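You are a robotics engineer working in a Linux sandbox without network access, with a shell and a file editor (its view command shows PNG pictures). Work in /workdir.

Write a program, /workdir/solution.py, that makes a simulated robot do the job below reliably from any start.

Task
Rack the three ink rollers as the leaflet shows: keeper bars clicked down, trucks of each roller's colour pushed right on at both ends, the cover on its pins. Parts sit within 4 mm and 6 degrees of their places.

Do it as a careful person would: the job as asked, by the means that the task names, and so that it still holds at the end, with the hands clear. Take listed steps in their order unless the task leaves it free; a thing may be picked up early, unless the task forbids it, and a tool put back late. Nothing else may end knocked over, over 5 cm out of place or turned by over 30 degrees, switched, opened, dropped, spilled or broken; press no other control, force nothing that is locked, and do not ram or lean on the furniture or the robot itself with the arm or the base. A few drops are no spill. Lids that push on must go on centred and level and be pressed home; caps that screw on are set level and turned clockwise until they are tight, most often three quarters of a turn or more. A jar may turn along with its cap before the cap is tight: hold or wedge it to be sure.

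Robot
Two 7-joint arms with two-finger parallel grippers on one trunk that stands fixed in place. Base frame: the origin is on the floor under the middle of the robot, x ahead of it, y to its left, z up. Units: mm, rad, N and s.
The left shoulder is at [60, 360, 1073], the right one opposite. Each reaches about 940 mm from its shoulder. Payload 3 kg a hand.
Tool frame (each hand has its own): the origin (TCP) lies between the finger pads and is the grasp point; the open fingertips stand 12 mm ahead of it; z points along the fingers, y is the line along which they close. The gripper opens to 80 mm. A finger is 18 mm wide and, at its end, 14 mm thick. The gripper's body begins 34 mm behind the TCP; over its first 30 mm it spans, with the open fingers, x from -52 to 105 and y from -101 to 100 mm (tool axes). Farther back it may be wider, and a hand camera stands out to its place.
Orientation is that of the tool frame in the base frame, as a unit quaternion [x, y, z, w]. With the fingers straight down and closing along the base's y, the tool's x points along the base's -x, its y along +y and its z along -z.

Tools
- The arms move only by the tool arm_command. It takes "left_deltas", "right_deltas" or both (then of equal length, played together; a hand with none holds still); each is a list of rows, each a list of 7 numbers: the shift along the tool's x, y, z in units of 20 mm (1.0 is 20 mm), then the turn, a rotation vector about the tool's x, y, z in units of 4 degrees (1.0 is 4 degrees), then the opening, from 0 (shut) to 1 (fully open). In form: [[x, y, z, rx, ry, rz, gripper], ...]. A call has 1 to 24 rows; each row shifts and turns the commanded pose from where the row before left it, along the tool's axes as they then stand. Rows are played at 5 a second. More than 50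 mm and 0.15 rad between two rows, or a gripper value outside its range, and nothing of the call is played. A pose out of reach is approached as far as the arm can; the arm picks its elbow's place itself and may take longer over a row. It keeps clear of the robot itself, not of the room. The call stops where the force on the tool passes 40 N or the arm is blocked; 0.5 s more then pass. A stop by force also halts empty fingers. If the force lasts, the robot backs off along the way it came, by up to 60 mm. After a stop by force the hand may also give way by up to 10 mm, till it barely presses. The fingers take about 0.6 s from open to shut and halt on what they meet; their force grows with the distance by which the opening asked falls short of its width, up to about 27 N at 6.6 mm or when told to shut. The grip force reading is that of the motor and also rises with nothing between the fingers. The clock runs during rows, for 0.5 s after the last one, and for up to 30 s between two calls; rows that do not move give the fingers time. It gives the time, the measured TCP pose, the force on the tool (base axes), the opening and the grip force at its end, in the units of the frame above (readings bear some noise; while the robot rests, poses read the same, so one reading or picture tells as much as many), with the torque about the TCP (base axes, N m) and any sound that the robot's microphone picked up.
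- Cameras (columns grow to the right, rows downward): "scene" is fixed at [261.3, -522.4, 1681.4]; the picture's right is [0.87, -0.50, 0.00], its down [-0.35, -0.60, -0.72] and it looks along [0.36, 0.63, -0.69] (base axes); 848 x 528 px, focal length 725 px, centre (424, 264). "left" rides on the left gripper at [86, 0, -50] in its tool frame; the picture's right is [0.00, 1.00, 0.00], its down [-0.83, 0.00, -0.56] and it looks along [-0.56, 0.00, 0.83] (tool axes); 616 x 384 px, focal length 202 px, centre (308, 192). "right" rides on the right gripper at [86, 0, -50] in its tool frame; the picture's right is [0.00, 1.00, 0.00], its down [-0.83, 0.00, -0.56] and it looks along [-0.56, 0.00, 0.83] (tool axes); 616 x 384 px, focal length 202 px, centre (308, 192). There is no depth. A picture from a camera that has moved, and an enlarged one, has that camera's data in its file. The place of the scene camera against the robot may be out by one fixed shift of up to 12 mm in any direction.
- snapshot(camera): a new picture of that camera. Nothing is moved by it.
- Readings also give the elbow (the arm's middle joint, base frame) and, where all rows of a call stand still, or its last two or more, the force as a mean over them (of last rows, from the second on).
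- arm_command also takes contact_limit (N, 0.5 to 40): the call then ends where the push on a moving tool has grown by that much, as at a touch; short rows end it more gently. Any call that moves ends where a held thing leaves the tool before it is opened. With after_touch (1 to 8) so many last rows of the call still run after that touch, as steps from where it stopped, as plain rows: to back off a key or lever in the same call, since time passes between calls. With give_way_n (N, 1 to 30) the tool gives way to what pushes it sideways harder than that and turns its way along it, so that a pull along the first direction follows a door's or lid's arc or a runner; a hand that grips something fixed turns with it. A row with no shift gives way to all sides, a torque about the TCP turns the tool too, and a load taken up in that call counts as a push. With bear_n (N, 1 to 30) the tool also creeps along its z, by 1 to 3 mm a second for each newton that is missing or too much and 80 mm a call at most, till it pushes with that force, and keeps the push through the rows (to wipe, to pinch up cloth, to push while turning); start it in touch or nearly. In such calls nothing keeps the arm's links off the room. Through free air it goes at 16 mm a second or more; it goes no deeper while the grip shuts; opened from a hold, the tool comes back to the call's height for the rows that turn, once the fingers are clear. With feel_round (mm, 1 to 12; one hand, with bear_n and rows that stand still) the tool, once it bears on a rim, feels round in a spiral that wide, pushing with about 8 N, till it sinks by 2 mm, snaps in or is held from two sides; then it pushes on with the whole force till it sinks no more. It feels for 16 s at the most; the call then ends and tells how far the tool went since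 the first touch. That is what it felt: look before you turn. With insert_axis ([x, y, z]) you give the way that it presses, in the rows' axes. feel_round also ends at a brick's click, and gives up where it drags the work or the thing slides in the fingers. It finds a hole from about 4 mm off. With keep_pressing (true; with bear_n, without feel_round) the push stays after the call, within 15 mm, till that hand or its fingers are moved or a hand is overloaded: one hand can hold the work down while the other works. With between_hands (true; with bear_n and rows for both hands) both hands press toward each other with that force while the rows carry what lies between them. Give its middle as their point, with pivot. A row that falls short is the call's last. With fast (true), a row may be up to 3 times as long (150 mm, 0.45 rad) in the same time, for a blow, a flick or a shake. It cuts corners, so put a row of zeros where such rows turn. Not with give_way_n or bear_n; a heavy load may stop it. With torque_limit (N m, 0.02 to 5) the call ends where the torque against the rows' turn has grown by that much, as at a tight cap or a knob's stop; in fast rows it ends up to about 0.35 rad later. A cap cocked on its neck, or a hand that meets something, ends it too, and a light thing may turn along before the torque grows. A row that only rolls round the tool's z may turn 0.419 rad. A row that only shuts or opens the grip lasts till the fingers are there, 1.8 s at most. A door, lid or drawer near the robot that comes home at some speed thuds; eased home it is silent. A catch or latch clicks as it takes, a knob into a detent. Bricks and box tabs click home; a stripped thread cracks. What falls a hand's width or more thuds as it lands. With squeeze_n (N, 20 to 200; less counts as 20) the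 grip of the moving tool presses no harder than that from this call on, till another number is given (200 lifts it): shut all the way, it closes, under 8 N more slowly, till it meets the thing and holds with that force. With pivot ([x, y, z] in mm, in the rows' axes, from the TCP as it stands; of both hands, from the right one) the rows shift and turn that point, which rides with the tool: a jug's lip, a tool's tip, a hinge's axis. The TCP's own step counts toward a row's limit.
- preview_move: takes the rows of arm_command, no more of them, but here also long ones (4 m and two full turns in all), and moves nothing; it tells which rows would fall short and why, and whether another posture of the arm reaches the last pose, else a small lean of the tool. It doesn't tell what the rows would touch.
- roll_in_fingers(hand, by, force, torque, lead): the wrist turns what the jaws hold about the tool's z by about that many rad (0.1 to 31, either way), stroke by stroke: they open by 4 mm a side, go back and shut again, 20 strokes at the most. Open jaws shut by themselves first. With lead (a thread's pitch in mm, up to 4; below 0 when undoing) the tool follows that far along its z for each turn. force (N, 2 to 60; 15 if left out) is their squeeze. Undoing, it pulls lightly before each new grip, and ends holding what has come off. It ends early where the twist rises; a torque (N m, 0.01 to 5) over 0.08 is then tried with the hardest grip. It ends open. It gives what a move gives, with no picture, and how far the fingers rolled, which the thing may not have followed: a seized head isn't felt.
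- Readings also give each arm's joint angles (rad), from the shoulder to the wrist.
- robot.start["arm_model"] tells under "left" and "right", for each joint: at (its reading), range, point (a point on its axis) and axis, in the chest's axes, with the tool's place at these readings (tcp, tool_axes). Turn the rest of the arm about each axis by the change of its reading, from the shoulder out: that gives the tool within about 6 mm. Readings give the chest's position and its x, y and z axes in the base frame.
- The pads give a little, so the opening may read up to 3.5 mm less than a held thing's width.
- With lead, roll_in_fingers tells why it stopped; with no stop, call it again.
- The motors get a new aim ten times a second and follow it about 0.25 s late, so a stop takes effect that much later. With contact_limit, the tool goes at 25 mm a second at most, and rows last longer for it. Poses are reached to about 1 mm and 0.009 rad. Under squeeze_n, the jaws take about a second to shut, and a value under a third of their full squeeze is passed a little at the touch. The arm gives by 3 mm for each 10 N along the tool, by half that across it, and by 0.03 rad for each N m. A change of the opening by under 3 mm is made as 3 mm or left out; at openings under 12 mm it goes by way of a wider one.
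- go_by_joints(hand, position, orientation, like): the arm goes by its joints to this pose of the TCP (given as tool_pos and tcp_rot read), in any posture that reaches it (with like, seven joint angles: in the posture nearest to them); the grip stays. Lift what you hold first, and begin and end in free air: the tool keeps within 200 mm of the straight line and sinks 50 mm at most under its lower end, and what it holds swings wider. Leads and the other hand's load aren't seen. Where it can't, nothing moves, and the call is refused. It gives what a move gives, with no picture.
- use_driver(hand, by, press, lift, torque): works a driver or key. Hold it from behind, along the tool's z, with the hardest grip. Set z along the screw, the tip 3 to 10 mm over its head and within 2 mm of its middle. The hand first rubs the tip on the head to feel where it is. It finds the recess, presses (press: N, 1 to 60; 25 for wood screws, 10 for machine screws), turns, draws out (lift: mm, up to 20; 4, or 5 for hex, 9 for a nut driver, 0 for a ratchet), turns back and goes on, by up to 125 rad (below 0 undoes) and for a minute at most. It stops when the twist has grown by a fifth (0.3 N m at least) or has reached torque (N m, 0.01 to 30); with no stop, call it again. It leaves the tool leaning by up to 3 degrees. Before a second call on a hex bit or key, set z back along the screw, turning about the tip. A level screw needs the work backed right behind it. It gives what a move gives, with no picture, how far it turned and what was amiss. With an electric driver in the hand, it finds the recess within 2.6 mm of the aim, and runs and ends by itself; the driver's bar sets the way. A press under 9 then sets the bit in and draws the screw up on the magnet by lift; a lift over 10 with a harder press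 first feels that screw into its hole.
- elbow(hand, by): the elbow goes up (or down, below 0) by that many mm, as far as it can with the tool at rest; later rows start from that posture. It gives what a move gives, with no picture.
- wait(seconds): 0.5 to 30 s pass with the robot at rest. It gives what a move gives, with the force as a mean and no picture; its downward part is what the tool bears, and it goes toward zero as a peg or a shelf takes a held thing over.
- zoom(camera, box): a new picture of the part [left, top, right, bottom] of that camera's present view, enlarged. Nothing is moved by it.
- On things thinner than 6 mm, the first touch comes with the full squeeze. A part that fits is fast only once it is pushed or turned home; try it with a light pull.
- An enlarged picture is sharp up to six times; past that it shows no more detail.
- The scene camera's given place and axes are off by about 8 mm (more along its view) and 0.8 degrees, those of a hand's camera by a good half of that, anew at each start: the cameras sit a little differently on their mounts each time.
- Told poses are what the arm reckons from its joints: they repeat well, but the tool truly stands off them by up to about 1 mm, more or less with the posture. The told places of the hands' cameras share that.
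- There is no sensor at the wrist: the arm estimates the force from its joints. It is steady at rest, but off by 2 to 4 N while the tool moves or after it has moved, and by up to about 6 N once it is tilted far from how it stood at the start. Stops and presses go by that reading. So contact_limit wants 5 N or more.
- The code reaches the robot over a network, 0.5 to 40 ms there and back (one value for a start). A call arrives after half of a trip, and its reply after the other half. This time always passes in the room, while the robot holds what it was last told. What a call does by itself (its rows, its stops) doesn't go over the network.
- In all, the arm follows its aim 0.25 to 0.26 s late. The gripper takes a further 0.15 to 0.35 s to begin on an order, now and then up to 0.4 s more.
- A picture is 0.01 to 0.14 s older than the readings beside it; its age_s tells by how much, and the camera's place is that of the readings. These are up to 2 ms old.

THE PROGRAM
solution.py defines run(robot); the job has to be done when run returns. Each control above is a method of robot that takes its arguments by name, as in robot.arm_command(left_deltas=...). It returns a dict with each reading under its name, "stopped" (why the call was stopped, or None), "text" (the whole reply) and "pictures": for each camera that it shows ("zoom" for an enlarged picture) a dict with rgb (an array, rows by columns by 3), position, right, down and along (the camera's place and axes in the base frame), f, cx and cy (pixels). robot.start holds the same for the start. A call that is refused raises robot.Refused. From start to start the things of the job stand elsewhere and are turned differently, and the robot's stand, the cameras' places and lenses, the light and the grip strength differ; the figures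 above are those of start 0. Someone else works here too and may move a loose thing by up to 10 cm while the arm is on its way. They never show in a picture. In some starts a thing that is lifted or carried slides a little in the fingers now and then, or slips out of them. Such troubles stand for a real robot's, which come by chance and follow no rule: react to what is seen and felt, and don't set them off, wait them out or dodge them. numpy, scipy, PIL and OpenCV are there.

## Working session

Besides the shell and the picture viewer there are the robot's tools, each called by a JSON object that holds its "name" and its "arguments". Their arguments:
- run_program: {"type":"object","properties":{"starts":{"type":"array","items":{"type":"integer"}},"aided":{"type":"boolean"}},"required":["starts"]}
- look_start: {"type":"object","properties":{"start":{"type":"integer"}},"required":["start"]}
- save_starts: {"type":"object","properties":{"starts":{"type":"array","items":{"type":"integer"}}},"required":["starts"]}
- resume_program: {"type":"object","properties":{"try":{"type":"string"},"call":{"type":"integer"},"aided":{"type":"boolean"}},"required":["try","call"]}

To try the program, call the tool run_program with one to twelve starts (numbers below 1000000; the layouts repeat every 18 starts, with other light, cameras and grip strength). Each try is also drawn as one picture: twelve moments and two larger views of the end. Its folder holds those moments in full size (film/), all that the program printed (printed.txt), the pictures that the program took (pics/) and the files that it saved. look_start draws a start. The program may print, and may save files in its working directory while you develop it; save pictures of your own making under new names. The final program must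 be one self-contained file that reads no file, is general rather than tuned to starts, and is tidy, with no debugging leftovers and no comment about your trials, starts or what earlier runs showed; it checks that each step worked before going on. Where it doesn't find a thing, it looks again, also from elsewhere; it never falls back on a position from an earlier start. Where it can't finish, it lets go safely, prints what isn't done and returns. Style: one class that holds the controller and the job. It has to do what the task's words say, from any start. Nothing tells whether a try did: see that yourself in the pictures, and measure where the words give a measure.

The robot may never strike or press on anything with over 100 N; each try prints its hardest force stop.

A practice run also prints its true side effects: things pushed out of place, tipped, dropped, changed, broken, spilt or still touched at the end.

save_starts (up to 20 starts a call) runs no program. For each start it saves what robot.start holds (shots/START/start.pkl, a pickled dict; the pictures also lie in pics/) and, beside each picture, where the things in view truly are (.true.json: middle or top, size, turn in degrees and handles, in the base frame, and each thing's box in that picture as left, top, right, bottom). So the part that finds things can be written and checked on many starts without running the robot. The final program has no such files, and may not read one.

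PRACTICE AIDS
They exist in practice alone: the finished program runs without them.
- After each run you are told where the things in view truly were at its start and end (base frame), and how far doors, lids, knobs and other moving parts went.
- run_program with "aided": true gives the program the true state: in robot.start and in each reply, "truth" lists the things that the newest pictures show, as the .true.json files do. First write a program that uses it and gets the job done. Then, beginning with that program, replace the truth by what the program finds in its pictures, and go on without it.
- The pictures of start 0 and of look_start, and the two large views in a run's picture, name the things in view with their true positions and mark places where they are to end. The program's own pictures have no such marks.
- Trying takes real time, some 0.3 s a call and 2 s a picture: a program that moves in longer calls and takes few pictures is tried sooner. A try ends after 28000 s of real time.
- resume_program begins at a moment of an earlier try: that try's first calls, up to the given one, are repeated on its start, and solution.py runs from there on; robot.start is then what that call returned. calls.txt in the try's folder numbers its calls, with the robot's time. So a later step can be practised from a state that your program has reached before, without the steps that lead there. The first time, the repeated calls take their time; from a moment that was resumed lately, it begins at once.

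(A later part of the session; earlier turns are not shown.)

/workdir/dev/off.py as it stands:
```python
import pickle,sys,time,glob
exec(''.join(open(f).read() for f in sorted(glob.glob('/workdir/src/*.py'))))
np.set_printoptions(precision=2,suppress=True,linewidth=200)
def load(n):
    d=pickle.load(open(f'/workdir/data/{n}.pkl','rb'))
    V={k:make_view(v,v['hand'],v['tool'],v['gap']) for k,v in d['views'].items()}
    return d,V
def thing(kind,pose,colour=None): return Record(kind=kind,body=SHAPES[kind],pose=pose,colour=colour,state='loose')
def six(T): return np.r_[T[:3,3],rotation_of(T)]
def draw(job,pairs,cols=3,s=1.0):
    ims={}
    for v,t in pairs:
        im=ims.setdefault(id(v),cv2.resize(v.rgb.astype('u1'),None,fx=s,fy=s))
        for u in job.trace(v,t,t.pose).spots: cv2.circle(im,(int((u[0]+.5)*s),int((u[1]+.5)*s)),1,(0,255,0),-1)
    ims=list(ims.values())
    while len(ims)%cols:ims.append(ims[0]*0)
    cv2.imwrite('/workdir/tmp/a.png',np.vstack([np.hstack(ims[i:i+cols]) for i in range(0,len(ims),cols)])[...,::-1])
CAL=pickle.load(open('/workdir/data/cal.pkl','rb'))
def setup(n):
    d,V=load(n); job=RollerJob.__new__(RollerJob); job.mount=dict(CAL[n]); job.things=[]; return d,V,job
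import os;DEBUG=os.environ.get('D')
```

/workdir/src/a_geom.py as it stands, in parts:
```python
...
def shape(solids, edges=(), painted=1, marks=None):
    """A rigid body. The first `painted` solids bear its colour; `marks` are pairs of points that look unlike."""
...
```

```bash
cd /workdir && cat src/d_job.py; cat dev/hooks.py
```

```text
    # ------------------------------------------------------------ planning

    def room(self, hand, pose, opening, part, gripped):
        """How much spare room (up to 3 mm) the hand has at this pose. The part counts only where it is gripped."""
        points, wanted = hand_skin(opening)
        points, wanted = np.vstack([carry(pose, points), self.wrist(hand, pose)]), np.r_[wanted, 70.0]
        least = min(3.0, (points[:, 2] - wanted).min() - self.board.pose[2, 3] + 12)
        for thing in self.things:
            if least > 0 and (gripped or thing is not part):
                local, slack = carry(inv(thing.pose), points), 4.0 * (thing is part)
                near = np.maximum(thing.body.low - local, local - thing.body.high).max(1) < wanted + 3
                near &= wanted > slack / 2
                least = (gaps(thing.body, local[near]) - wanted[near]).min(initial=least)
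        return least

    def easiest(self, hand, grip, part, choices, budget, gripped):
        """The cheapest of these (cost, pose) choices for the part that the hand can get to with this grasp."""
        def cost_of(cost, pose):
            tool = pose @ grip.pose
            change = distance(tool, self.aim[hand]) / 300 + norm(rotation_of(inv(tool) @ self.aim[hand])) / 60
            return cost + self.strain(hand, tool) + change * gripped, pose

        best = budget, None
        for cost, pose in sorted((cost_of(*choice) for choice in choices), key=lambda choice: choice[0]):
            spare = 3.0
            for back in (0, 12, 30, 60):
                if spare > 0 and cost + 2 * (3 - spare) < best[0]:
                    spare = min(spare, self.room(hand, backed(pose @ grip.pose, back), grip.opening, part, gripped))
            if spare > 0 and cost + 2 * (3 - spare) < best[0]:
                best = cost + 2 * (3 - spare), pose
        return best

    def plan(self, parts, goals, final, best):
        """The easiest way to take one of the parts to one of the (cost, pose) goals, if it beats the best so far."""
        for grip, part, hand in product(sorted(GRASPS[parts[0].kind], key=lambda g: g.cost), parts, HANDS):
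            if (grip.final or not final) and grip.cost < best.cost:
                starts = [(grip.cost, pose) for pose in twins(part.kind, part.pose)]
                cost, start = self.easiest(hand, grip, part, starts, best.cost, True)
                if start is not None:
                    cost, goal = self.easiest(hand, grip, part, [(cost + c, g) for c, g in goals], best.cost, False)
                    if goal is not None:
                        best = Record(cost=cost, part=part, hand=hand, grasp=grip, start=start, goal=goal, final=final)
        return best

    def seats(self, task):
        seat = self.rack.pose @ task.seat
        return [(0, pose) for pose in (spun if task.kind == "truck" else twins)(task.kind, seat)]

    def rests(self, parts):
        """Poses in which such a part can be put down at the first free place in front of the board."""
        body = parts[0].body
        others = np.vstack([carry(thing.pose, skin(block(thing.body.low, thing.body.high), 20))
                            for thing in self.things if thing.kind != "board" and (thing is not parts[0] or parts[1:])])
        for spot in SPOTS[::-1] if parts[0].kind == "bar" else SPOTS:
            place = self.board.pose @ shift(*spot)
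            if gaps(body, carry(inv(place), others) * (1, 1, 0)).min() > 60:
                return [(15 + cost, place @ shift(z=-carry(rest, body.points)[:, 2].min()) @ heading @ rest)
                        for cost, rest in PUTS[parts[0].kind] for heading in (np.eye(4), FLIP)]
        return []

    def choose(self, parts, task):
        """A plan that takes one of the parts to the task's seat, or to where it's easier to get at, or frees it."""
        plan = Record(cost=np.inf)
        if task and (task.kind, task.colour) == (parts[0].kind, parts[0].colour):
            plan = self.plan(parts, self.seats(task), True, plan)
        plan = self.plan(parts, self.rests(parts), False, plan)
        for other in sorted(self.things, key=lambda thing: distance(thing.pose, parts[0].pose)):
            if plan.cost == np.inf and other.state == "loose" and 0 < distance(other.pose, parts[0].pose) < 130:
                plan = self.plan([other], self.rests([other]), False, plan)
        if plan.cost == np.inf:
            for part in parts:
                self.lose(part)
            raise RuntimeError(f"there is no clear way to take the {parts[0].kind}")
        return plan

    def awkward(self):
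        """The bars that lie on their sides, and the small parts that a filled rack would keep the hands from."""
        known = self.things
        self.things = known + [make_thing(task.kind, task.colour, self.rack.pose @ task.seat, "seated")
                               for task in self.tasks[:-1]]
        parts = [part for part in known if part.state == "loose" and part.kind in ("bar", "truck") and (
            part.kind == "bar" and part.pose[2, 2] < 0.7
            or self.plan([part], self.rests([part]), False, Record(cost=40)).cost == 40)]
        self.things = known
        return parts

    # ------------------------------------------------------------ handling

    def look_closely(self, hand, part):
        """Find the part anew from just above it. Returns it, or None if it isn't there any more."""
        self.forget(part)
        bounds = cube((part.body.low + part.body.high) / 2, (part.body.high - part.body.low) / 2 + 22)
        self.refresh(self.look(hand, carry(part.pose, bounds)))
        for found in self.loose(part.kind, part.colour):
            if distance(found.pose, part.pose) < 20:
                return found
        self.lose(part)
        return None

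    def approach(self, parts, task):
        """Bring a hand over one of the parts. Returns a plan that a close look and the robot's reach confirm."""
        plan = self.choose(parts, task)
        for _ in range(4):
            hand, hover = plan.hand, backed(plan.start @ plan.grasp.pose, 60)
            self.opening[hand] = 60.0
            self.travel(hand, hover)
            part = self.look_closely(hand, plan.part)
            if part is None:
                raise RuntimeError(f"the {plan.part.kind} isn't where it was")
            plan = self.choose([part], task)
            tools = [pose @ plan.grasp.pose for pose in (plan.start, plan.goal)]
            near = backed(tools[0], 60)
            if plan.hand == hand and distance(near, hover) < 20 and norm(rotation_of(inv(near) @ hover)) < 20:
                if self.reaches(hand, tools):
                    return plan
                self.shunned.append((hand, tools[self.reaches(hand, tools[:1])]))
                plan = self.choose([part], task)
        raise RuntimeError(f"no way to take the {plan.part.kind} held up")

    def pinch(self, hand, part, pose, grip):
        """Bring the open fingers round the part, which lies at this pose, and shut them."""
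        tool, aside = pose @ grip.pose, shift(*pose[:3, 2] * grip.snug)
        self.opening[hand] = grip.opening
        self.follow(hand, steps(self.aim[hand], backed(aside @ tool, 50), 20))
        self.line_up(hand, backed(aside @ tool, 30))
        way = tool[:3, 3] - backed(tool, 1)[:3, 3]
        if self.push(hand, way, 30, 8, 3) and distance(self.tool(hand), aside @ tool) > 4:
            self.shunned.append((hand, tool))
            raise RuntimeError(f"the fingers met something on the way to the {part.kind}")
        if grip.snug:
            self.push(hand, -pose[:3, 2], grip.snug + 0.7, 6, 1)
        self.set_fingers(hand, 0.0)
        if abs(self.gap(hand) - grip.width + 1) > 2.5:
            self.set_fingers(hand, grip.opening)
            raise RuntimeError(f"the fingers didn't get hold of the {part.kind}")
        part.state, part.hand, part.width, part.grasp, part.grip = "held", hand, grip.width, grip, inv(grip.pose)
        self.held = part

    def take(self, plan):
        hand = plan.hand
        self.pinch(hand, plan.part, plan.start, plan.grasp)
        if self.push(hand, UP, 25, 18, 5):
            self.release(0)
            raise RuntimeError(f"the {plan.part.kind} is caught on something")

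    def release(self, back):
        part, self.held = self.held, None
        part.state = "loose"
        self.set_fingers(part.hand, part.grasp.opening)
        self.follow(part.hand, steps(self.aim[part.hand], backed(self.aim[part.hand], back), 12))

    def measure_held(self):
        """Measure how the part sits in the fingers."""
        part = self.held
        tool = self.tool(part.hand)
        bounds = cube((part.body.low + part.body.high) / 2, (part.body.high - part.body.low) / 2 + 10)
        view = self.look(part.hand, carry(part.pose, bounds))
        slides = sorted(product((0, -4, 4, -8, 8), (0, 4, -4, 8), (0, -8, 8, -16, 16)), key=norm)
        starts = [tool @ shift(x, 0, z) @ turn(y=tilt) @ part.grip for x, z, tilt in slides]
        pose, share = self.best_fit([(view, part)], starts, doubt(PLAY[part.kind], tool), 0.6)
        if share < 0.35:
            raise RuntimeError(f"the {part.kind} can't be made out in the fingers")
        part.pose, part.grip = pose, inv(tool) @ pose

    def measure_rack(self, hand):
        """Measure where the rack stands now. What is seated in it goes along."""
        view = self.look_at_rack(hand)
        starts = [pose @ turn(z=yaw) for pose in around(self.rack.pose, (100, 100), 10) for yaw in (0, -8, 8)]
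        pose, share = self.best_fit([(view, self.rack)], starts, doubt((3, 3, 0.7, 0.05, 0.05, 1.5)), 0.55)
        if share < 0.45:
            raise RuntimeError("the rack isn't where it was")
        moved, self.rack.pose = distance(pose, self.rack.pose), pose
        for task in self.tasks:
            if task.thing:
                task.thing.pose = pose @ task.seat
        return moved

    def put_down(self, goal):
        """Set the held part down on the table."""
        part = self.held
        self.travel(part.hand, shift(z=25) @ goal @ inv(part.grip))
        self.measure_held()
        self.follow(part.hand, steps(self.aim[part.hand], shift(z=10) @ goal @ inv(part.grip), 8))
        self.push(part.hand, -UP, 12.5, 6, 1.5)
        self.release(50)

    def drive_home(self, task, goal):
        """Push the held part along its way on to the goal. Returns whether it got there."""
        part, way = self.held, self.rack.pose[:3, :3] @ task.way

        def short():
            return (goal[:3, 3] - part.pose[:3, 3]) @ way

        ahead, narrows = ENTRY[task.kind]
        if short() > ahead - narrows:
            self.push(part.hand, way, short() - ahead + narrows, 8, 1.5)
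        if short() > ahead - narrows + 2.5:
            return False
        self.sounds.clear()
        if short() > 4:
            self.push(part.hand, way, short() - 3, 12, 3)
        if short() > 5.5:
            return False
        if task.kind == "bar":
            for limit in (28, 36):
                for _ in range(6):
                    if "snap" not in "".join(self.sounds) and self.push(part.hand, way, 3, limit, 0.75):
                        break
            return "snap" in "".join(self.sounds)
        self.push(part.hand, way, short() + (5 if task.kind == "cover" else 2.5), 14, 1)
        return short() < 2

    def seat(self, task, goal):
        """Bring the held part into its seat, and let go of it there."""
        part, hand, spin = self.held, self.held.hand, inv(self.rack.pose) @ goal

        def entry(sideways=(0, 0)):
            offset = np.dot(sideways, [(1, 0, 0), np.cross(task.way, (1, 0, 0))]) - ENTRY[task.kind][0] * task.way
            return self.rack.pose @ shift(*offset) @ spin @ inv(part.grip)

        for sideways in RETRIES:
            for _ in range(3):
                self.travel(hand, shift(z=35) @ entry())
                if self.measure_rack(hand) < 10:
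                    break
            self.measure_held()
            self.follow(hand, steps(self.aim[hand], shift(z=30) @ entry(sideways), 12))
            self.line_up(hand, entry(sideways), 20 if task.kind == "truck" else 60)
            start = self.aim[hand]
            if self.drive_home(task, self.rack.pose @ spin):
                return self.release(55)
            self.follow(hand, steps(self.aim[hand], start, 5))
        raise RuntimeError(f"{task.name} won't go into its seat")

    def offset_from_seat(self, hand, task, part):
        """Measure a part at its seat. Returns its offset in the seat's frame, or None if it isn't seen there."""
        seat = self.rack.pose @ task.seat
        bounds = cube((part.body.low + part.body.high) / 2, (part.body.high - part.body.low) / 2 + 20)
        view = self.look(hand, carry(seat, bounds))
        starts = [shift(*-out * self.rack.pose[:3, :3] @ task.way) @ seat for out in range(0, ENTRY[task.kind][0], 4)]
        spread = (0.7, 2, 0.5, 1, 1, 1) if task.kind in ("roller", "truck") else (1, 1, 1.5, 0.7, 0.7, 0.7)
        part.pose, share = self.best_fit([(view, part)], starts, doubt(spread, seat), 0.5)
        if share < 0.35 or self.shows(view, paint_map(view, self.grey[hand]), part) < 0.5:
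            return None
        return inv(seat) @ part.pose

    def confirm(self, hand, task, part):
        """See that the part is in its seat. A truck that stands off is pushed on again."""
        for _ in range(3):
            offset = self.offset_from_seat(hand, task, part)
            if offset is None:
                break
            if norm(offset[:3, 3]) < 2.5 and angle(offset[:3, 1], (0, 1, 0)) < 4:
                part.state, part.pose, task.thing = "seated", self.rack.pose @ task.seat, part
                return
            if task.kind != "truck":
                break
            self.pinch(hand, part, part.pose, part.grasp)
            self.drive_home(task, self.rack.pose @ task.seat)
            self.release(55)
        task.thing = None
        self.lose(part)
        raise RuntimeError(f"{task.name} isn't in its seat")

    def recover(self):
        """Put down what is held, and draw both hands up and away."""
        for hand in HANDS:
            self.aim[hand] = self.tool(hand)
        for hand in HANDS:
            if self.held and self.held.hand == hand:
                part = self.held
                grip = grasp(inv(part.grip), part.grasp.opening, part.width, 0, False)
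                goal = self.easiest(hand, grip, part, self.rests([part]), np.inf, False)[1]
                if goal is None:
                    self.push(hand, -UP, 200, 8, 4)
                    self.release(0)
                else:
                    self.put_down(goal)
            if self.raised(self.aim[hand])[2, 3] > self.aim[hand][2, 3]:
                self.play(hand, steps(self.aim[hand], backed(self.aim[hand], 60), 15))

    # ------------------------------------------------------------ the job

    def persist(self, tries, done, action):
        """Repeat an action till its end is reached, starting afresh after each mishap."""
        for _ in range(tries):
            if done():
                break
            try:
                self.recover()
                action()
            except (RuntimeError, self.robot.Refused) as trouble:
                print(f"Trying again: {trouble}.")
            except LookupError as missing:
                print(f"Giving up: {missing}.")
                break
        return done()

    def move_out(self):
        """Bring an awkward part to the free table."""
        plan = self.approach(self.awkward()[:1], None)
        self.take(plan)
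        self.put_down(plan.goal)

    def advance(self, task):
        """Take a part for the task to its seat, or one move nearer to it."""
        if not self.loose(task.kind, task.colour) and not self.search(task.kind, task.colour):
            raise LookupError(f"{task.name} is nowhere to be seen")
        plan = self.approach(self.loose(task.kind, task.colour), task)
        self.take(plan)
        if plan.final:
            self.seat(task, plan.goal)
            self.confirm(plan.hand, task, plan.part)
        else:
            self.put_down(plan.goal)

    def work(self):
        if not self.persist(3, lambda: self.tasks, self.get_ready):
            return
        for x, y in SWEEP[2::-1]:
            self.survey(carry(self.board.pose, (x, y, 0)))
        self.persist(12, lambda: not self.awkward(), self.move_out)
        for task in self.tasks:
            if not self.persist(12, lambda: task.thing, lambda: self.advance(task)):
                return

    def finish(self):
        self.recover()
        for hand in HANDS:
            self.park(hand)

    def run(self):
        try:
            self.work()
        finally:
            self.finish()
        undone = [task.name for task in self.tasks if not task.thing] if self.tasks else ["the whole job"]
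        print("Not done: " + ", ".join(undone) + "." if undone else "The rollers are racked and covered.")


def run(robot):
    RollerJob(robot).run()


# ======== dev hooks
import time as _t
np.set_printoptions(precision=1, suppress=True, linewidth=200)
_J = RollerJob
_LOG = open("log.txt", "w")
def _p(self, *a):
    print(f"[{self.reading.get('time_s', 0):.0f}s cpu{_t.process_time():.0f}]", *a, file=_LOG, flush=True)
def _six(T): return np.r_[T[:3, 3], rotation_of(T)]
_N = [0]
def _draw(self, view, things, tag):
    im = view.rgb.astype('u1').copy()
    for t in things:
        for u in self.trace(view, t, t.pose).spots: cv2.circle(im, (int(u[0] + .5), int(u[1] + .5)), 1, (0, 255, 0), -1)
    _N[0] += 1
    cv2.putText(im, f"{_N[0]} {tag}", (4, 16), 0, .55, (255, 255, 0), 2)
    cv2.imwrite(f"o{_N[0]:03d}_{tag}.jpg", im[..., ::-1])
    return _N[0]
def _truth(self, t):
    tr = getattr(self, 'truth', None) or []
    c = carry(t.pose, [0, 0, {'cover': 14, 'bar': 10.5, 'rack': 37.5}.get(t.kind, 0)])
    cand = [c - x['centre'] for x in tr if x['name'].endswith(t.kind) and (t.kind in ('bar', 'cover', 'rack') or t.colour in x['name'])]
    return f"err{min(cand, key=norm)}" if cand else ""
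def _wrap(name, after=None, before=None):
    f = getattr(_J, name)
    def g(self, *a, **k):
        if before: before(self, *a)
        try: r = f(self, *a, **k)
        except RuntimeError as e:
            if not getattr(e, 'shown', 0):
                e.shown = 1; _p(self, 'RAISE', name, e)
                if name in ('measure_held', 'measure_rack'): _draw(self, self.last, [self.held or self.rack, self.rack], 'fail')
            raise
        if after: after(self, r, *a)
        return r
    setattr(_J, name, g)
def _look(self, r, *a):
    self.last = r
_wrap('look', _look)
def _bf(self, r, *a): self.share = r[1]
_wrap('best_fit', _bf)
_init = _J.__init__
def _init2(self, robot):
    job = self
    class R:
        start = robot.start; Refused = robot.Refused
        def __getattr__(s, n):
            def call(**k):
                r = getattr(robot, n)(**k)
                if r.get('truth'): job.truth = r['truth']
                if r.get('stopped') or r.get('heard'): _p(job, '   !', r.get('stopped'), r.get('heard'))
                if n == 'preview_move' and 'every row is' not in r['text']: _p(job, '   preview', r['text'][:300])
                return r
            return call
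    _init(self, R())
_J.__init__ = _init2
_wrap('find_rack', lambda s, r: _p(s, 'rack', _six(s.rack.pose), _truth(s, s.rack)))
_wrap('calibrate', lambda s, r, h: _p(s, 'cal', h, _six(inv(MOUNT) @ s.mount[h]), _six(s.rack.pose), _truth(s, s.rack)))
_wrap('read_leaflet', lambda s, r: _p(s, 'leaflet', r, s.share))
def _rf(s, r, v):
    n = _draw(s, v, [t for t in s.things if t.state == 'loose'], 'see')
    _p(s, 'see', n, *[f"{t.colour} {t.kind} {carry(inv(s.rack.pose), t.pose[:3, 3])} {_truth(s, t)};" for t in r])
_wrap('refresh', _rf)
def _ch(s, r, *a):
    tl = [p @ r.grasp.pose for p in (r.start, r.goal)]
    _p(s, 'plan', r.part.colour, r.part.kind, r.hand, 'final' if r.final else 'stage', f"cost {r.cost:.1f} g{[g is r.grasp for g in GRASPS[r.part.kind]].index(True)}",
       *[f"{t[:3, 3]} yaw {s.heading(r.hand, t)[0]:.0f} tilt {angle(-UP, t[:3, 2]):.0f}" for t in tl])
_wrap('choose', _ch)
_wrap('pinch', lambda s, r, h, *a: _p(s, 'pinched', s.gap(h)))
_wrap('measure_held', lambda s, r: _p(s, 'held', _draw(s, s.last, [s.held], 'held'), f"{s.share:.2f}", _six(s.held.grip @ s.held.grasp.pose), _truth(s, s.held)))
_wrap('measure_rack', lambda s, r, h: _p(s, 'rack', _draw(s, s.last, [s.rack], 'rack'), f"{s.share:.2f} moved {r:.1f}", _truth(s, s.rack)))
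_wrap('drive_home', lambda s, r, t, g: _p(s, 'drive', t.name, r, s.held.pose[:3, 3] - g[:3, 3], s.reading[s.held.hand + '_force']))
_wrap('offset_from_seat', lambda s, r, h, t, p: _p(s, 'offset', _draw(s, s.last, [p], 'seat'), f"{s.share:.2f}", None if r is None else _six(r), _truth(s, p)))
_wrap('put_down', lambda s, r, g: _p(s, 'put down'))
_wrap('lose', before=lambda s, t: _p(s, 'lose', t.colour, t.kind, t.pose[:3, 3]))
for _n in ('advance', 'move_out', 'get_ready', 'recover', 'finish'): _wrap(_n)
_wrap('run', lambda s, r: print(f"time {s.reading['time_s']:.0f} cpu {_t.process_time():.0f}"))
```

```bash
cd /workdir && ls; ls tries 2>/dev/null | tail -5; ls dev; cat dev/mo.py; cat dev/t11.py; cat dev/sh.py
```

```text
data
dev
mk.sh
pics
runs
shots
solution.py
src
start0
tmp
base.py
base2.py
collect.py
hooks.py
lay.py
m1.py
m2.py
m3.py
m4.py
m5.py
m6.py
m7.py
m8.py
meas.py
mo.py
mont.py
off.py
sh.py
showall.py
showdata.py
t1.py
t10.py
t11.py
t12.py
t13.py
t14.py
t2.py
t3.py
t4.py
t5.py
t6.py
t7.py
t8.py
t9.py
import sys,glob,cv2,numpy as np
d=sorted(glob.glob('/workdir/runs/'+sys.argv[1]+'*'))[-1]
ims=[cv2.imread(glob.glob(f'{d}/o{int(n):03d}_*')[0]) for n in sys.argv[2:]]
ims=[np.pad(i[:384,:616],((0,max(0,384-i.shape[0])),(0,max(0,616-i.shape[1])),(0,0))) for i in ims]
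c=min(3,len(ims))
while len(ims)%c: ims.append(ims[0]*0)
cv2.imwrite('/workdir/tmp/a.png',np.vstack([np.hstack(ims[i:i+c]) for i in range(0,len(ims),c)]))
exec(open('dev/t6.py').read().split("if __name__")[0])
for n in map(int,sys.argv[1:] or range(18,36)):
    d,V,job=world(n); job.things=[job.rack,job.board]+[make_thing(*w) for w in pickle.load(open(f'data/w{n}.pkl','rb'))[2:]]
    out=[];t0=time.time()
    def do(parts,task):
        try: r=job.choose(parts,task)
        except RuntimeError as e: out.append('FAIL '+str(e)); return None
        tl=[p@r.grasp.pose for p in(r.start,r.goal)]
        if r.cost>14 or '-v' in os.environ.get('V',''): out.append(f"{r.part.colour} {r.part.kind} {r.hand[0]} {'F' if r.final else 'S'} c{r.cost:.0f} g{[g is r.grasp for g in GRASPS[r.part.kind]].index(True)} t{angle(-UP,tl[0][:3,2]):.0f}/{angle(-UP,tl[1][:3,2]):.0f};")
        r.part.pose=r.goal
        if r.part.kind=='bar' and r.goal[2,2]>.7 and not r.final: r.part.pose=shift(*r.goal[:2,3],740)
        if r.final: r.part.state='seated'; task.thing=r.part
        return r
    for _ in range(6):
        A=job.awkward()
        if not A: out.append('|'); break
        do(A[:1],None)
    for task in job.tasks:
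        for _ in range(3):
            if not task.thing and job.loose(task.kind,task.colour): do(job.loose(task.kind,task.colour),task)
    print(n,round(time.time()-t0,1),'UNDONE' if not all(t.thing for t in job.tasks) else '',*out)
import pickle,sys,cv2,numpy as np
ims=[]
for a in sys.argv[1:]:
    n,k=a.split(':'); ims.append(pickle.load(open(f'data/{n}.pkl','rb'))['views'][k]['rgb'])
H=max(i.shape[0] for i in ims);W=max(i.shape[1] for i in ims)
ims=[np.pad(i,((0,H-i.shape[0]),(0,W-i.shape[1]),(0,0))) for i in ims]
while len(ims)%3: ims.append(ims[0]*0)
cv2.imwrite('tmp/a.png',np.vstack([np.hstack(ims[i:i+3]) for i in range(0,len(ims),3)])[...,::-1])
```

```bash
cd /workdir && ls runs | tail; ls runs/016_start19* | head -30; cat runs/016_start19*/log.txt | cut -c1-220 | tail -90
```

```text
014_start29
014_start30
014_start31
014_start32
014_start33
014_start34
014_start35
015_start19
016_start18
016_start19
calls.txt
film
film.png
log.txt
o001_see.jpg
o002_see.jpg
o003_see.jpg
o004_see.jpg
o005_rack.jpg
o006_held.jpg
o007_seat.jpg
o008_see.jpg
o009_rack.jpg
o010_held.jpg
o011_seat.jpg
o012_see.jpg
o013_rack.jpg
o014_held.jpg
o015_seat.jpg
o016_see.jpg
o017_rack.jpg
o018_held.jpg
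o019_seat.jpg
o020_see.jpg
o021_rack.jpg
o022_held.jpg
o023_seat.jpg
o024_see.jpg
o025_held.jpg
o026_see.jpg
[192s cpu10] rack 17 0.85 moved 0.9 err[ 0.4 -0.4  0.2]
[192s cpu10] held 18 0.79 [-1.5 -0.1  0.8 -0.   3.   0.1] err[ 0.2 -0.3 -0.5]
[202s cpu10]    ! None snap
[204s cpu10] drive the left keeper bar True [-0.3  0.4 -0.3] [-4.7, 1.8, 10.8]
[208s cpu10] offset 19 0.78 [ 0.1  0.4 -0.4  0.  -0.3 -0.1] err[-0.3 -0.9 -1.2]
[210s cpu10] plan brass bar left final cost 7.6 g0 [777.5 208.6 775.2] yaw 0 tilt 0 [602.9 126.1 841.8] yaw -90 tilt 0
[214s cpu11] see 20 brass bar [174.5  -1.1  -0.4] err[-0.1 -0.7 -0.1];
[214s cpu11] plan brass bar left final cost 5.2 g2 [777.5 209.4 776.2] yaw 0 tilt 5 [602.9 125.3 842.7] yaw -90 tilt 6
[224s cpu11] pinched 5.0
[231s cpu11] rack 21 0.87 moved 1.4 err[-0.9 -0.9  0. ]
[231s cpu11] held 22 0.90 [ 1.3 -0.1  0.4  0.  -0.8  0.1] err[-0.6 -0.9 -0.6]
[246s cpu11]    ! None snap
[247s cpu11] drive the right keeper bar True [0.4 0.2 0.3] [-9.1, 5.5, 23.8]
[251s cpu11] offset 23 0.89 [-0.2  0.3 -0.1 -0.3  0.3 -0.1] err[-0.3 -1.2 -1. ]
[252s cpu12] plan black truck right stage cost 26.0 g1 [774.5 -69.  770.1] yaw 88 tilt 1 [386.7  77.  758.2] yaw 0 tilt 0
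[260s cpu13] see 24 black truck [ 172.3 -274.    14.1] err[ 0.5  0.8 -0.1];
[260s cpu13] plan black truck right stage cost 21.8 g1 [774.5 -69.1 770.3] yaw 90 tilt 1 [386.7  77.  758.2] yaw 0 tilt 0
[269s cpu13] pinched 26.7
[278s cpu13] held 25 0.92 [-0.2 -0.  -0.6 -0.  -0.4  0.2] err[ 0.1  0.3 -0. ]
[279s cpu13]    ! stopped in row 8 (right hand): the force on the tool changed by as much as was asked; the commanded pose now lies on the row's line, as far along as the tool got None
[284s cpu13] put down
[286s cpu13] plan black truck left final cost 7.0 g1 [385.7  77.4 758.5] yaw 0 tilt 0 [544.7 311.2 812. ] yaw -90 tilt 0
[294s cpu14] see 26 black truck [-211.4 -139.7    1.9] err[ 0.2 -0.4 -0.5];
[294s cpu14] plan black truck left final cost 5.8 g1 [385.4  68.5 758. ] yaw 1 tilt 1 [544.7 311.2 812. ] yaw -90 tilt 0
[303s cpu14] pinched 27.1
[310s cpu14] rack 27 0.93 moved 2.0 err[ 0.6 -0.7  1.4]
[310s cpu14] held 28 0.96 [-0.6  0.1 -0.2  0.   1.4  0.3] err[ 0.5 -0.6  0.1]
[319s cpu14] drive the left black truck True [0.6 0.4 0.2] [-2.6, 4.4, -3.6]
[322s cpu14] offset 29 0.91 [ 0.3  0.2 -1.3 -0.3 -0.  -0.5] err[-0.4 -1.1  0.6]
[324s cpu15] plan red truck left final cost 12.9 g3 [721.6 -57.8 770.7] yaw -90 tilt 10 [602.3 313.2 814.1] yaw -90 tilt 8
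[328s cpu15] see 30 red truck [ 118.  -275.2   13.2] err[ 0.2 -0.6  0.3];
[328s cpu16] plan red truck left final cost 10.8 g3 [720.5 -59.1 771.4] yaw -91 tilt 12 [602.3 313.2 814.1] yaw -90 tilt 8
[339s cpu16] pinched 27.1
[345s cpu16] rack 31 0.63 moved 0.9 err[ 1.3 -0.8  2. ]
[345s cpu16] held 32 0.99 [0.8 0.1 0.6 0.  0.4 0.2] err[0.1 0.  0.3]
[355s cpu16] drive the left red truck True [0.9 0.7 0.3] [-0.3, 7.4, -3.2]
[359s cpu16] offset 33 0.82 [ 0.6  1.6 -1.2 -0.9 -0.  -1. ] err[ 0.4 -0.7  1.2]
[361s cpu16] plan blue truck left final cost 15.4 g1 [771.7  29.1 769.6] yaw 31 tilt 8 [657.7 312.4 813.9] yaw -89 tilt 0
[366s cpu17] see 34 blue truck [ 170.1 -184.5   12.7] err[ 0.2 -0.8  0.4];
[366s cpu17] plan blue truck left final cost 10.0 g3 [770.3  24.5 771.5] yaw 32 tilt 12 [657.7 314.  814.6] yaw -89 tilt 8
[377s cpu17] pinched 27.1
[386s cpu17] rack 35 0.85 moved 1.2 err[ 0.1 -1.3  2. ]
[386s cpu17] held 36 0.97 [-0.4  0.  -0.   0.   0.9  0. ] err[ 0.5 -0.7  0.3]
[395s cpu17] drive the left blue truck True [0.7 1.  0.5] [-1.0, 7.3, -3.3]
[399s cpu17] offset 37 0.91 [ 0.3  2.1 -1.1 -0.9 -0.  -0.7] err[ 0.2 -0.5  1.3]
[401s cpu17] plan black truck right stage cost 30.9 g0 [726.9  34.2 769.4] yaw 115 tilt 2 [391.5  77.  758.2] yaw 90 tilt 0
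[409s cpu18] see 38 black truck [ 124.2 -177.6   11.8] err[-0.2  0.4 -0.4];
[409s cpu18] plan black truck right stage cost 28.7 g0 [726.9  31.4 770.1] yaw 117 tilt 1 [391.5  77.  758.2] yaw 90 tilt 0
[420s cpu18] pinched 13.9
[427s cpu18] held 39 0.88 [ 0.1 -0.  -0.5  0.   0.   0. ] err[-0.7 -0.3  0.1]
[428s cpu18]    ! stopped in row 9 (right hand): the force on the tool changed by as much as was asked; the commanded pose now lies on the row's line, as far along as the tool got None
[434s cpu18] put down
[435s cpu18] plan black truck right final cost 7.3 g1 [397.1  76.9 757.9] yaw 180 tilt 0 [546.4 106.3 814.1] yaw 90 tilt 0
[439s cpu18] see 40
[439s cpu18] lose black truck [392.3  76.9 753.4]
[439s cpu18] RAISE advance the truck isn't where it was
[450s cpu19] see 41 black truck [-209.7 -132.2   -0.5] err[ 0.8 -1.  -0.9];
[450s cpu19] plan black truck right final cost 7.8 g1 [387.8  76.  757.5] yaw -0 tilt 1 [546.4 106.3 814.1] yaw 90 tilt 0
[458s cpu20] see 42 black truck [-210.  -131.4   -0.1] err[ 0.5 -0.1 -0.4];
[458s cpu20] plan black truck right final cost 5.8 g1 [387.6  76.8 758. ] yaw 0 tilt 1 [546.4 106.3 814.1] yaw 90 tilt 0
[467s cpu20] pinched 26.7
[474s cpu20] rack 43 0.69 moved 1.0 err[-0.7 -0.9  1.7]
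[474s cpu20] held 44 0.93 [ 0.4 -0.  -0.5 -0.   1.  -0. ] err[-0.7 -0.1  0.3]
[484s cpu20] drive the right black truck True [ 0.   0.8 -0.3] [-2.2, -8.7, -1.1]
[488s cpu20] offset 45 0.86 [-0.3  0.  -1.6 -0.8  0.  -0.2] err[ 0.3 -0.3  0.7]
[489s cpu20] plan red truck right final cost 10.4 g1 [ 774.5 -119.1  770.1] yaw 88 tilt 1 [601.1 106.8 813.8] yaw 90 tilt 0
[493s cpu21] see 46 red truck [ 174.  -323.4   13. ] err[0.5 0.3 0.4];
[493s cpu21] plan red truck right final cost 7.9 g1 [ 774.6 -119.5  770.9] yaw 91 tilt 1 [601.1 106.8 813.8] yaw 90 tilt 0
[501s cpu21] pinched 27.1
[507s cpu21] rack 47 0.82 moved 1.1 err[-0.3 -0.1  1.1]
[507s cpu21] held 48 1.00 [0.1 0.  0.3 0.  1.2 0.5] err[ 0.  -0.  -0.5]
[518s cpu21] drive the right red truck True [-0.6  0.3 -0.5] [-0.4, -4.6, -0.3]
[522s cpu21] offset 49 0.93 [ 0.2 -0.4 -1.1  0.4  0.   0. ] err[0.2 0.9 0.5]
[524s cpu21] plan blue truck right final cost 7.4 g1 [ 721.7 -119.1  770.1] yaw 88 tilt 1 [657.4 107.5 813.2] yaw 90 tilt 0
[527s cpu22] see 50 blue truck [ 120.4 -324.5   13.5] err[0.3 0.2 0.2];
[527s cpu22] plan blue truck right final cost 6.4 g1 [ 721.3 -119.7  770.7] yaw 90 tilt 1 [657.4 107.5 813.2] yaw 90 tilt 0
[538s cpu22] pinched 27.1
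[543s cpu22] rack 51 0.83 moved 0.3 err[-0.2  0.2  1.3]
[543s cpu22] held 52 1.00 [-0.1  0.  -0.2  0.   0.8  0.5] err[-0.4 -0.   0.2]
[555s cpu22] drive the right blue truck True [ 0.6 -0.3 -0.4] [0.4, -7.6, -0.4]
[559s cpu22] offset 53 0.90 [-0.3  0.4 -0.9 -0.8  0.   0.5] err[-0.5 -0.5  0.9]
[560s cpu22] plan black cover left final cost 3.6 g0 [592.1 -69.2 781.8] yaw -90 tilt 0 [601.8 210.2 850.8] yaw -90 tilt 0
[569s cpu26] see 54 black cover [ -11.4 -280.4    8.5] err[-0.5 -0.2  1.2];
[569s cpu26] plan black cover left final cost 0.2 g0 [591.5 -70.2 781.2] yaw -90 tilt 0 [601.8 210.2 850.8] yaw -90 tilt 0
[582s cpu26] pinched 26.7
[587s cpu26] rack 55 0.78 moved 1.8 err[ 0.  -1.3  0.3]
[587s cpu27] held 56 0.74 [ 0.6  0.2 -0.2  0.3 -0.1 -0. ] err[-0.2 -0.5  2.2]
[596s cpu27]    ! stopped in row 9 (left hand): the force on the tool changed by as much as was asked; the commanded pose now lies on the row's line, as far along as the tool got None
[598s cpu27] drive the cover True [0.1 0.1 1.8] [-0.4, 0.8, 0.6]
[602s cpu27] offset 57 0.75 [ 0.5 -0.6  1.7 -0.3  0.4  0. ] err[ 0.6 -0.8  1.5]
```

```bash
cd /workdir && cat dev/t6.py; cat dev/t8.py; python3 -c "
import json
d=json.load(open('start0/pics/000_scene.json'));print(d)
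"; ls shots | head -30
```

```text
exec(open('dev/off.py').read())
def world(n):
    d,V=load(n); r=d['rack']
    robot=Record(start={'arm_model':d['model'],'chest position':[0,0,1073],'left_tool_pos':[380,450,1030],'right_tool_pos':[380,-450,1030],'left_tcp_rot':[0,1,0,0],'right_tcp_rot':[0,1,0,0]})
    job=RollerJob(robot); job.mount=dict(CAL[n])
    job.rack=make_thing('rack','pale',shift(*r),'fixed'); job.things=[job.rack]
    job.find_board(V['wide']); job.learn_grey(V['wide']); job.learn_grey(V['s2'])
    leaflet=make_thing('leaflet','pale',None,'fixed'); usual=job.board.pose@shift(177,-25,-6); view=V['leaf']
    starts=[pose@turn(y=-60) for pose in around(usual,(20,140),20)]
    leaflet.pose,share=job.best_fit([(view,leaflet)],starts,doubt((8,12,3,.2,3,1.5)),.8)
    panel=carry(leaflet.pose,list(product(range(165,246),range(95),[0])))
    im=sample(view.rgb,job.project(view,panel).reshape(81,95,2)); order=ink_order(im)
    job.things.append(leaflet); job.tasks=task_list(INKS)
    job.info=(six(job.board.pose)-np.r_[r+[45,0,0],0,0,0],round(share,2),six(leaflet.pose)-np.r_[r,0,0,0],order); job.im=im
    return d,V,job
if __name__=='__main__':
  ims=[]
  for n in map(int,sys.argv[1:] or range(18,36)):
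    t0=time.time(); d,V,job=world(n); ims.append(job.im); print(n,*job.info,round(time.time()-t0,1)); t0=time.time(); seen=set(); out=[]
    for k in('s2','s0','s1'): job.refresh(V[k])
    for t in job.things[3:]:
            c=carry(t.pose,[0,0,{'cover':14,'bar':10}.get(t.kind,0)])
            cand=[(norm(c-x['centre']),i) for i,x in enumerate(d['truth']) if x['name'].endswith(t.kind) and (t.kind in('bar','cover') or t.colour in x['name'])]
            e,i=min(cand); x=d['truth'][i]
            if e<8: seen.add(i)
            if e>4.5 or t.kind=='bar' and min(t.pose[2,2],x['centre'][2]-760.5)<.5 or (t.kind=='truck' and abs(t.pose[2,1])>.2): out.append(f'{t.colour} {t.kind} e{e:.1f} z{t.pose[:3,2]} {c-d["rack"]}')
    miss=[x['name'] for i,x in enumerate(d['truth']) if i not in seen and 'rack' not in x['name'] and 'board' not in x['name'] and 'leaf' not in x['name']]
    print('   ',round(time.time()-t0,1),len(job.things)-3,len(job.clues),'MISS' if miss else '',*miss,'|',*out)
    pickle.dump([(t.kind,t.colour,t.pose,t.state) for t in job.things],open(f'data/w{n}.pkl','wb'))
  cv2.imwrite('tmp/a.png',np.hstack(ims)[::-1,::-1,::-1])
exec(open('dev/t6.py').read().split("if __name__")[0])
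COL={"grey":(128,128,128),"wood":(120,70,30),"rail":(180,120,90),"green":(0,160,0),"pale":(255,255,200),"black":(0,0,0),"red":(255,0,0),"blue":(0,0,255),"brass":(255,200,0),"white":(255,0,255)}
def pm(v,grey):
    p=paint_map(v,grey); o=np.zeros(p.shape+(3,),'u1')
    for k,c in COL.items(): o[p==k]=c
    return o
if __name__=='__main__':
  ims=[]
  for a in sys.argv[1:]:
    n,k=a.split(':'); d,V,job=world(int(n)); v=V[k]; ims.append(np.vstack([v.rgb.astype('u1'),pm(v,job.grey[v.hand])]))
  cv2.imwrite('tmp/a.png',np.hstack(ims)[...,::-1])
{'position': [261.3, -522.4, 1681.4], 'right': [0.8659, -0.5002, 0.0], 'down': [-0.3461, -0.5992, -0.7219], 'along': [0.3611, 0.6252, -0.6919], 'f': 725.3, 'cx': 424.0, 'cy': 264.0, 'age_s': 0.052}
0
1
10
11
12
13
14
15
16
17
2
3
4
5
6
7
8
9
```

```bash
cd /workdir && ls runs/016_start19*/ | grep -v '^o0'; ls runs/016_start19*/film; ls runs/016_start19*/pics | head; cat runs/016_start19*/printed.txt; tail -50 runs/016_start19*/calls.txt | cut -c1-150
```

```text
calls.txt
film
film.png
log.txt
pics
printed.txt
solution.py
00_0s.png
01_31s.png
02_63s.png
03_95s.png
04_125s.png
05_158s.png
06_199s.png
07_251s.png
08_310s.png
09_409s.png
10_509s.png
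11_606s.png
000_left.json
000_left.png
000_right.json
000_right.png
000_scene.json
000_scene.png
004_zoom.json
004_zoom.png
006_zoom.json
006_zoom.png
Trying again: the truck isn't where it was.
The rollers are racked and covered.
time 606 cpu 27
347 532.1 s arm_command
348 533.0 s arm_command
349 534.0 s arm_command
350 536.7 s arm_command
351 538.2 s arm_command
352 539.8 s arm_command
353 543.1 s arm_command
354 543.1 s zoom
355 543.2 s zoom
356 544.2 s arm_command
357 545.5 s arm_command
358 546.4 s arm_command
359 547.4 s arm_command
360 548.3 s arm_command
361 549.2 s arm_command
362 551.4 s arm_command
363 553.1 s arm_command
364 555.0 s arm_command
365 557.0 s arm_command
366 558.7 s arm_command
367 558.7 s zoom
368 560.4 s arm_command
369 564.6 s arm_command
370 569.1 s arm_command
371 569.1 s zoom
372 573.5 s preview_move
373 575.0 s arm_command
374 576.1 s arm_command
375 577.0 s arm_command
376 578.0 s arm_command
377 580.7 s arm_command
378 582.2 s arm_command
379 583.8 s arm_command
380 587.3 s arm_command
381 587.3 s zoom
382 587.4 s zoom
383 588.4 s arm_command
384 589.7 s arm_command
385 590.6 s arm_command
386 591.6 s arm_command
387 592.5 s arm_command
388 593.4 s arm_command
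389 595.2 s arm_command
390 595.9 s arm_command
391 598.1 s arm_command
392 600.1 s arm_command
393 601.8 s arm_command
394 601.8 s zoom
395 605.5 s arm_command
396 606.5 s arm_command
```

View /workdir/runs/016_start19/film.png

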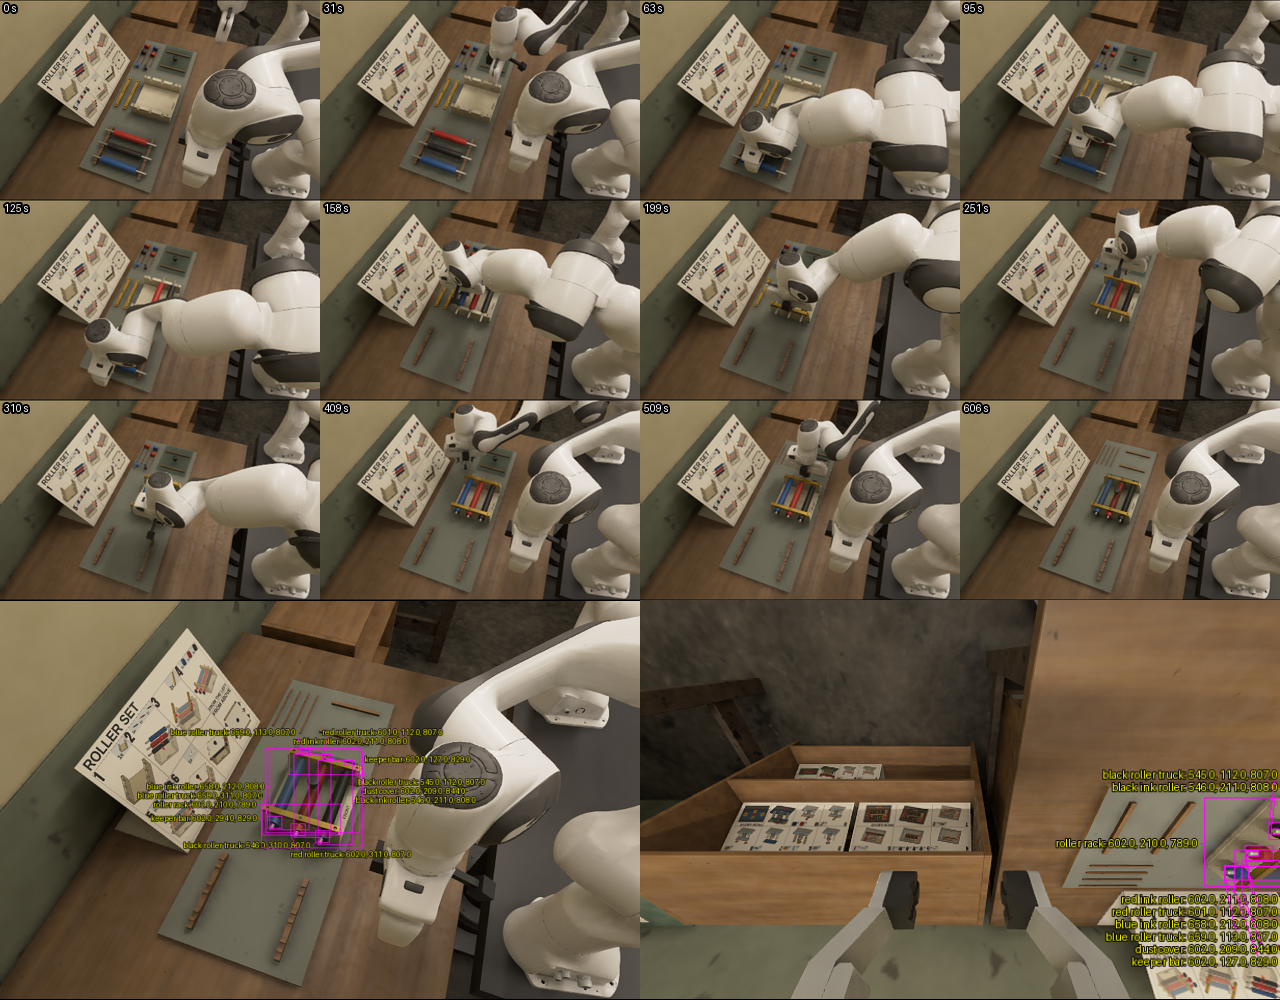

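```bash
cd /workdir && ls shots/1 shots/1/pics; python3 -c "
import json,glob
for f in glob.glob('shots/1/**/*.true.json',recursive=True)[:1]:
    d=json.load(open(f)); print(json.dumps(d)[:3500])
"; ls pics | head; grep -n "zoom" runs/016_start19/calls.txt | tail -30 | tr '\n' ' '
```

```text
shots/1:
pics
start.pkl

shots/1/pics:
000_left.json
000_left.png
000_left.true.json
000_right.json
000_right.png
000_right.true.json
000_scene.json
000_scene.png
000_scene.true.json
{"time_s": 0.0, "things": [{"name": "black ink roller", "centre": [647.0, 484.0, 773.0], "size": [236.0, 28.0, 28.0], "yaw": 0.0, "tilt": 11, "foot_top_z": [756.0, 789.0], "box": [274, 376, 451, 427]}, {"name": "black roller truck", "centre": [726.0, 33.0, 766.0], "size": [14.0, 28.0, 28.0], "yaw": 26.0, "tilt": 0, "foot_top_z": [752.0, 780.0], "box": [405, 193, 414, 208]}, {"name": "black roller truck", "centre": [774.0, -65.0, 766.0], "size": [14.0, 28.0, 28.0], "yaw": -90.0, "tilt": 3, "foot_top_z": [751.0, 781.0], "box": [393, 162, 409, 177]}, {"name": "red ink roller", "centre": [647.0, 424.0, 773.0], "size": [236.0, 28.0, 28.0], "yaw": 0.0, "tilt": 11, "foot_top_z": [756.0, 789.0], "box": [295, 342, 463, 389]}, {"name": "red roller truck", "centre": [721.0, -65.0, 766.0], "size": [14.0, 28.0, 28.0], "yaw": -90.0, "tilt": 3, "foot_top_z": [751.0, 781.0], "box": [419, 166, 434, 182]}, {"name": "red roller truck", "centre": [774.0, -115.0, 766.0], "size": [14.0, 28.0, 28.0], "yaw": -90.0, "tilt": 3, "foot_top_z": [751.0, 781.0], "box": [401, 150, 416, 165]}, {"name": "blue ink roller", "centre": [647.0, 544.0, 773.0], "size": [236.0, 28.0, 28.0], "yaw": 0.0, "tilt": 11, "foot_top_z": [756.0, 789.0], "box": [251, 412, 438, 470]}, {"name": "blue roller truck", "centre": [721.0, -115.0, 766.0], "size":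 [14.0, 28.0, 28.0], "yaw": -90.0, "tilt": 3, "foot_top_z": [751.0, 781.0], "box": [426, 154, 441, 169]}, {"name": "blue roller truck", "centre": [775.0, 30.0, 766.0], "size": [14.0, 28.0, 28.0], "yaw": 31.0, "tilt": 0, "foot_top_z": [752.0, 780.0], "box": [380, 187, 390, 203]}, {"name": "dust cover", "centre": [592.0, -70.0, 774.0], "size": [190.0, 160.0, 28.0], "yaw": -90.0, "tilt": 0, "foot_top_z": [760.0, 788.0], "box": [438, 155, 521, 219]}, {"name": "keeper bar", "centre": [732.0, 210.0, 762.0], "size": [14.0, 176.0, 21.0], "yaw": 0.0, "tilt": 0, "foot_top_z": [752.0, 773.0], "box": [349, 228, 394, 301]}, {"name": "keeper bar", "centre": [777.0, 210.0, 762.0], "size": [14.0, 176.0, 21.0], "yaw": 0.0, "tilt": 0, "foot_top_z": [752.0, 773.0], "box": [322, 223, 370, 295]}, {"name": "roller rack", "centre": [602.0, 210.0, 789.0], "size": [181.0, 184.0, 75.0], "yaw": -90.0, "tilt": 0, "foot_top_z": [752.0, 827.0], "box": [374, 204, 517, 331]}, {"name": "roller board", "centre": [647.0, 210.0, 757.0], "size": [780.0, 310.0, 34.0], "yaw": -90.0, "tilt": 0, "foot_top_z": [740.0, 774.0], "box": [205, 147, 521, 528]}]}
199:199 309.7 s zoom 208:208 322.2 s zoom 211:211 327.9 s zoom 223:223 345.3 s zoom 224:224 345.4 s zoom 234:234 359.1 s zoom 237:237 366.2 s zoom 250:250 386.1 s zoom 251:251 386.2 s zoom 260:260 399.0 s zoom 264:264 409.2 s zoom 276:276 426.6 s zoom 283:283 439.0 s zoom 288:288 450.6 s zoom 291:291 457.9 s zoom 301:301 474.1 s zoom 302:302 474.2 s zoom 312:312 487.6 s zoom 315:315 492.6 s zoom 325:325 506.6 s zoom 326:326 506.7 s zoom 338:338 522.2 s zoom 341:341 526.8 s zoom 354:354 543.1 s zoom 355:355 543.2 s zoom 367:367 558.7 s zoom 371:371 569.1 s zoom 381:381 587.3 s zoom 382:382 587.4 s zoom 394:394 601.8 s zoom 
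```

View /workdir/start0/pics/000_scene.png

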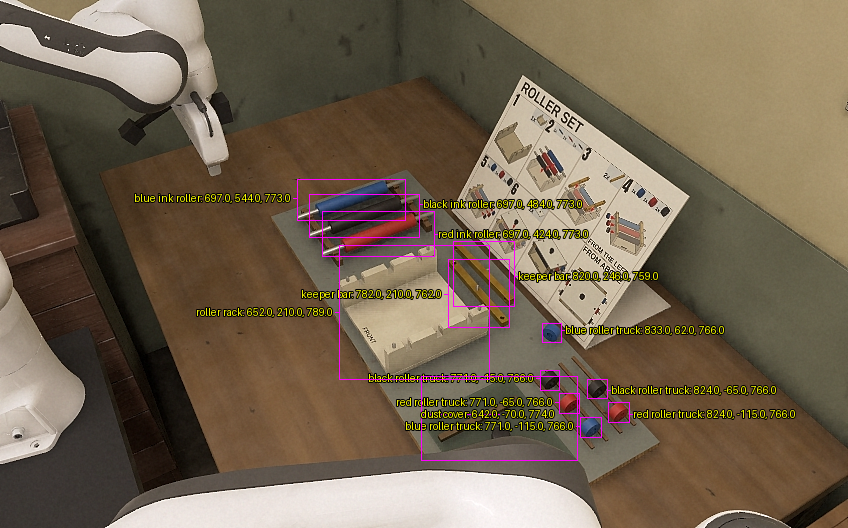

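```bash
cd /workdir && df -h . | tail -1; python3 - <<'E'
import cv2,numpy as np
d='runs/016_start19/'
ims=[cv2.imread(d+f) for f in ('pics/223_zoom.png','o031_rack.jpg','pics/283_zoom.png','pics/224_zoom.png')]
print([i.shape for i in ims])
H=max(i.shape[0] for i in ims);W=max(i.shape[1] for i in ims)
ims=[np.pad(i,((0,H-i.shape[0]),(0,W-i.shape[1]),(0,0))) for i in ims]
cv2.imwrite('tmp/a.png',np.vstack([np.hstack(ims[:2]),np.hstack(ims[2:])]))
E
```

```text
/dev/vda        252G  2.4G   79G   3% /[ WARN:0@0.007] global loadsave.cpp:275 findDecoder imread_('runs/016_start19/pics/223_zoom.png'): can't open/read file: check file path/integrity
[ WARN:0@0.010] global loadsave.cpp:275 findDecoder imread_('runs/016_start19/pics/283_zoom.png'): can't open/read file: check file path/integrity
[ WARN:0@0.010] global loadsave.cpp:275 findDecoder imread_('runs/016_start19/pics/224_zoom.png'): can't open/read file: check file path/integrity
Traceback (most recent call last):
  File "<stdin>", line 4, in <module>
AttributeError: 'NoneType' object has no attribute 'shape'
```

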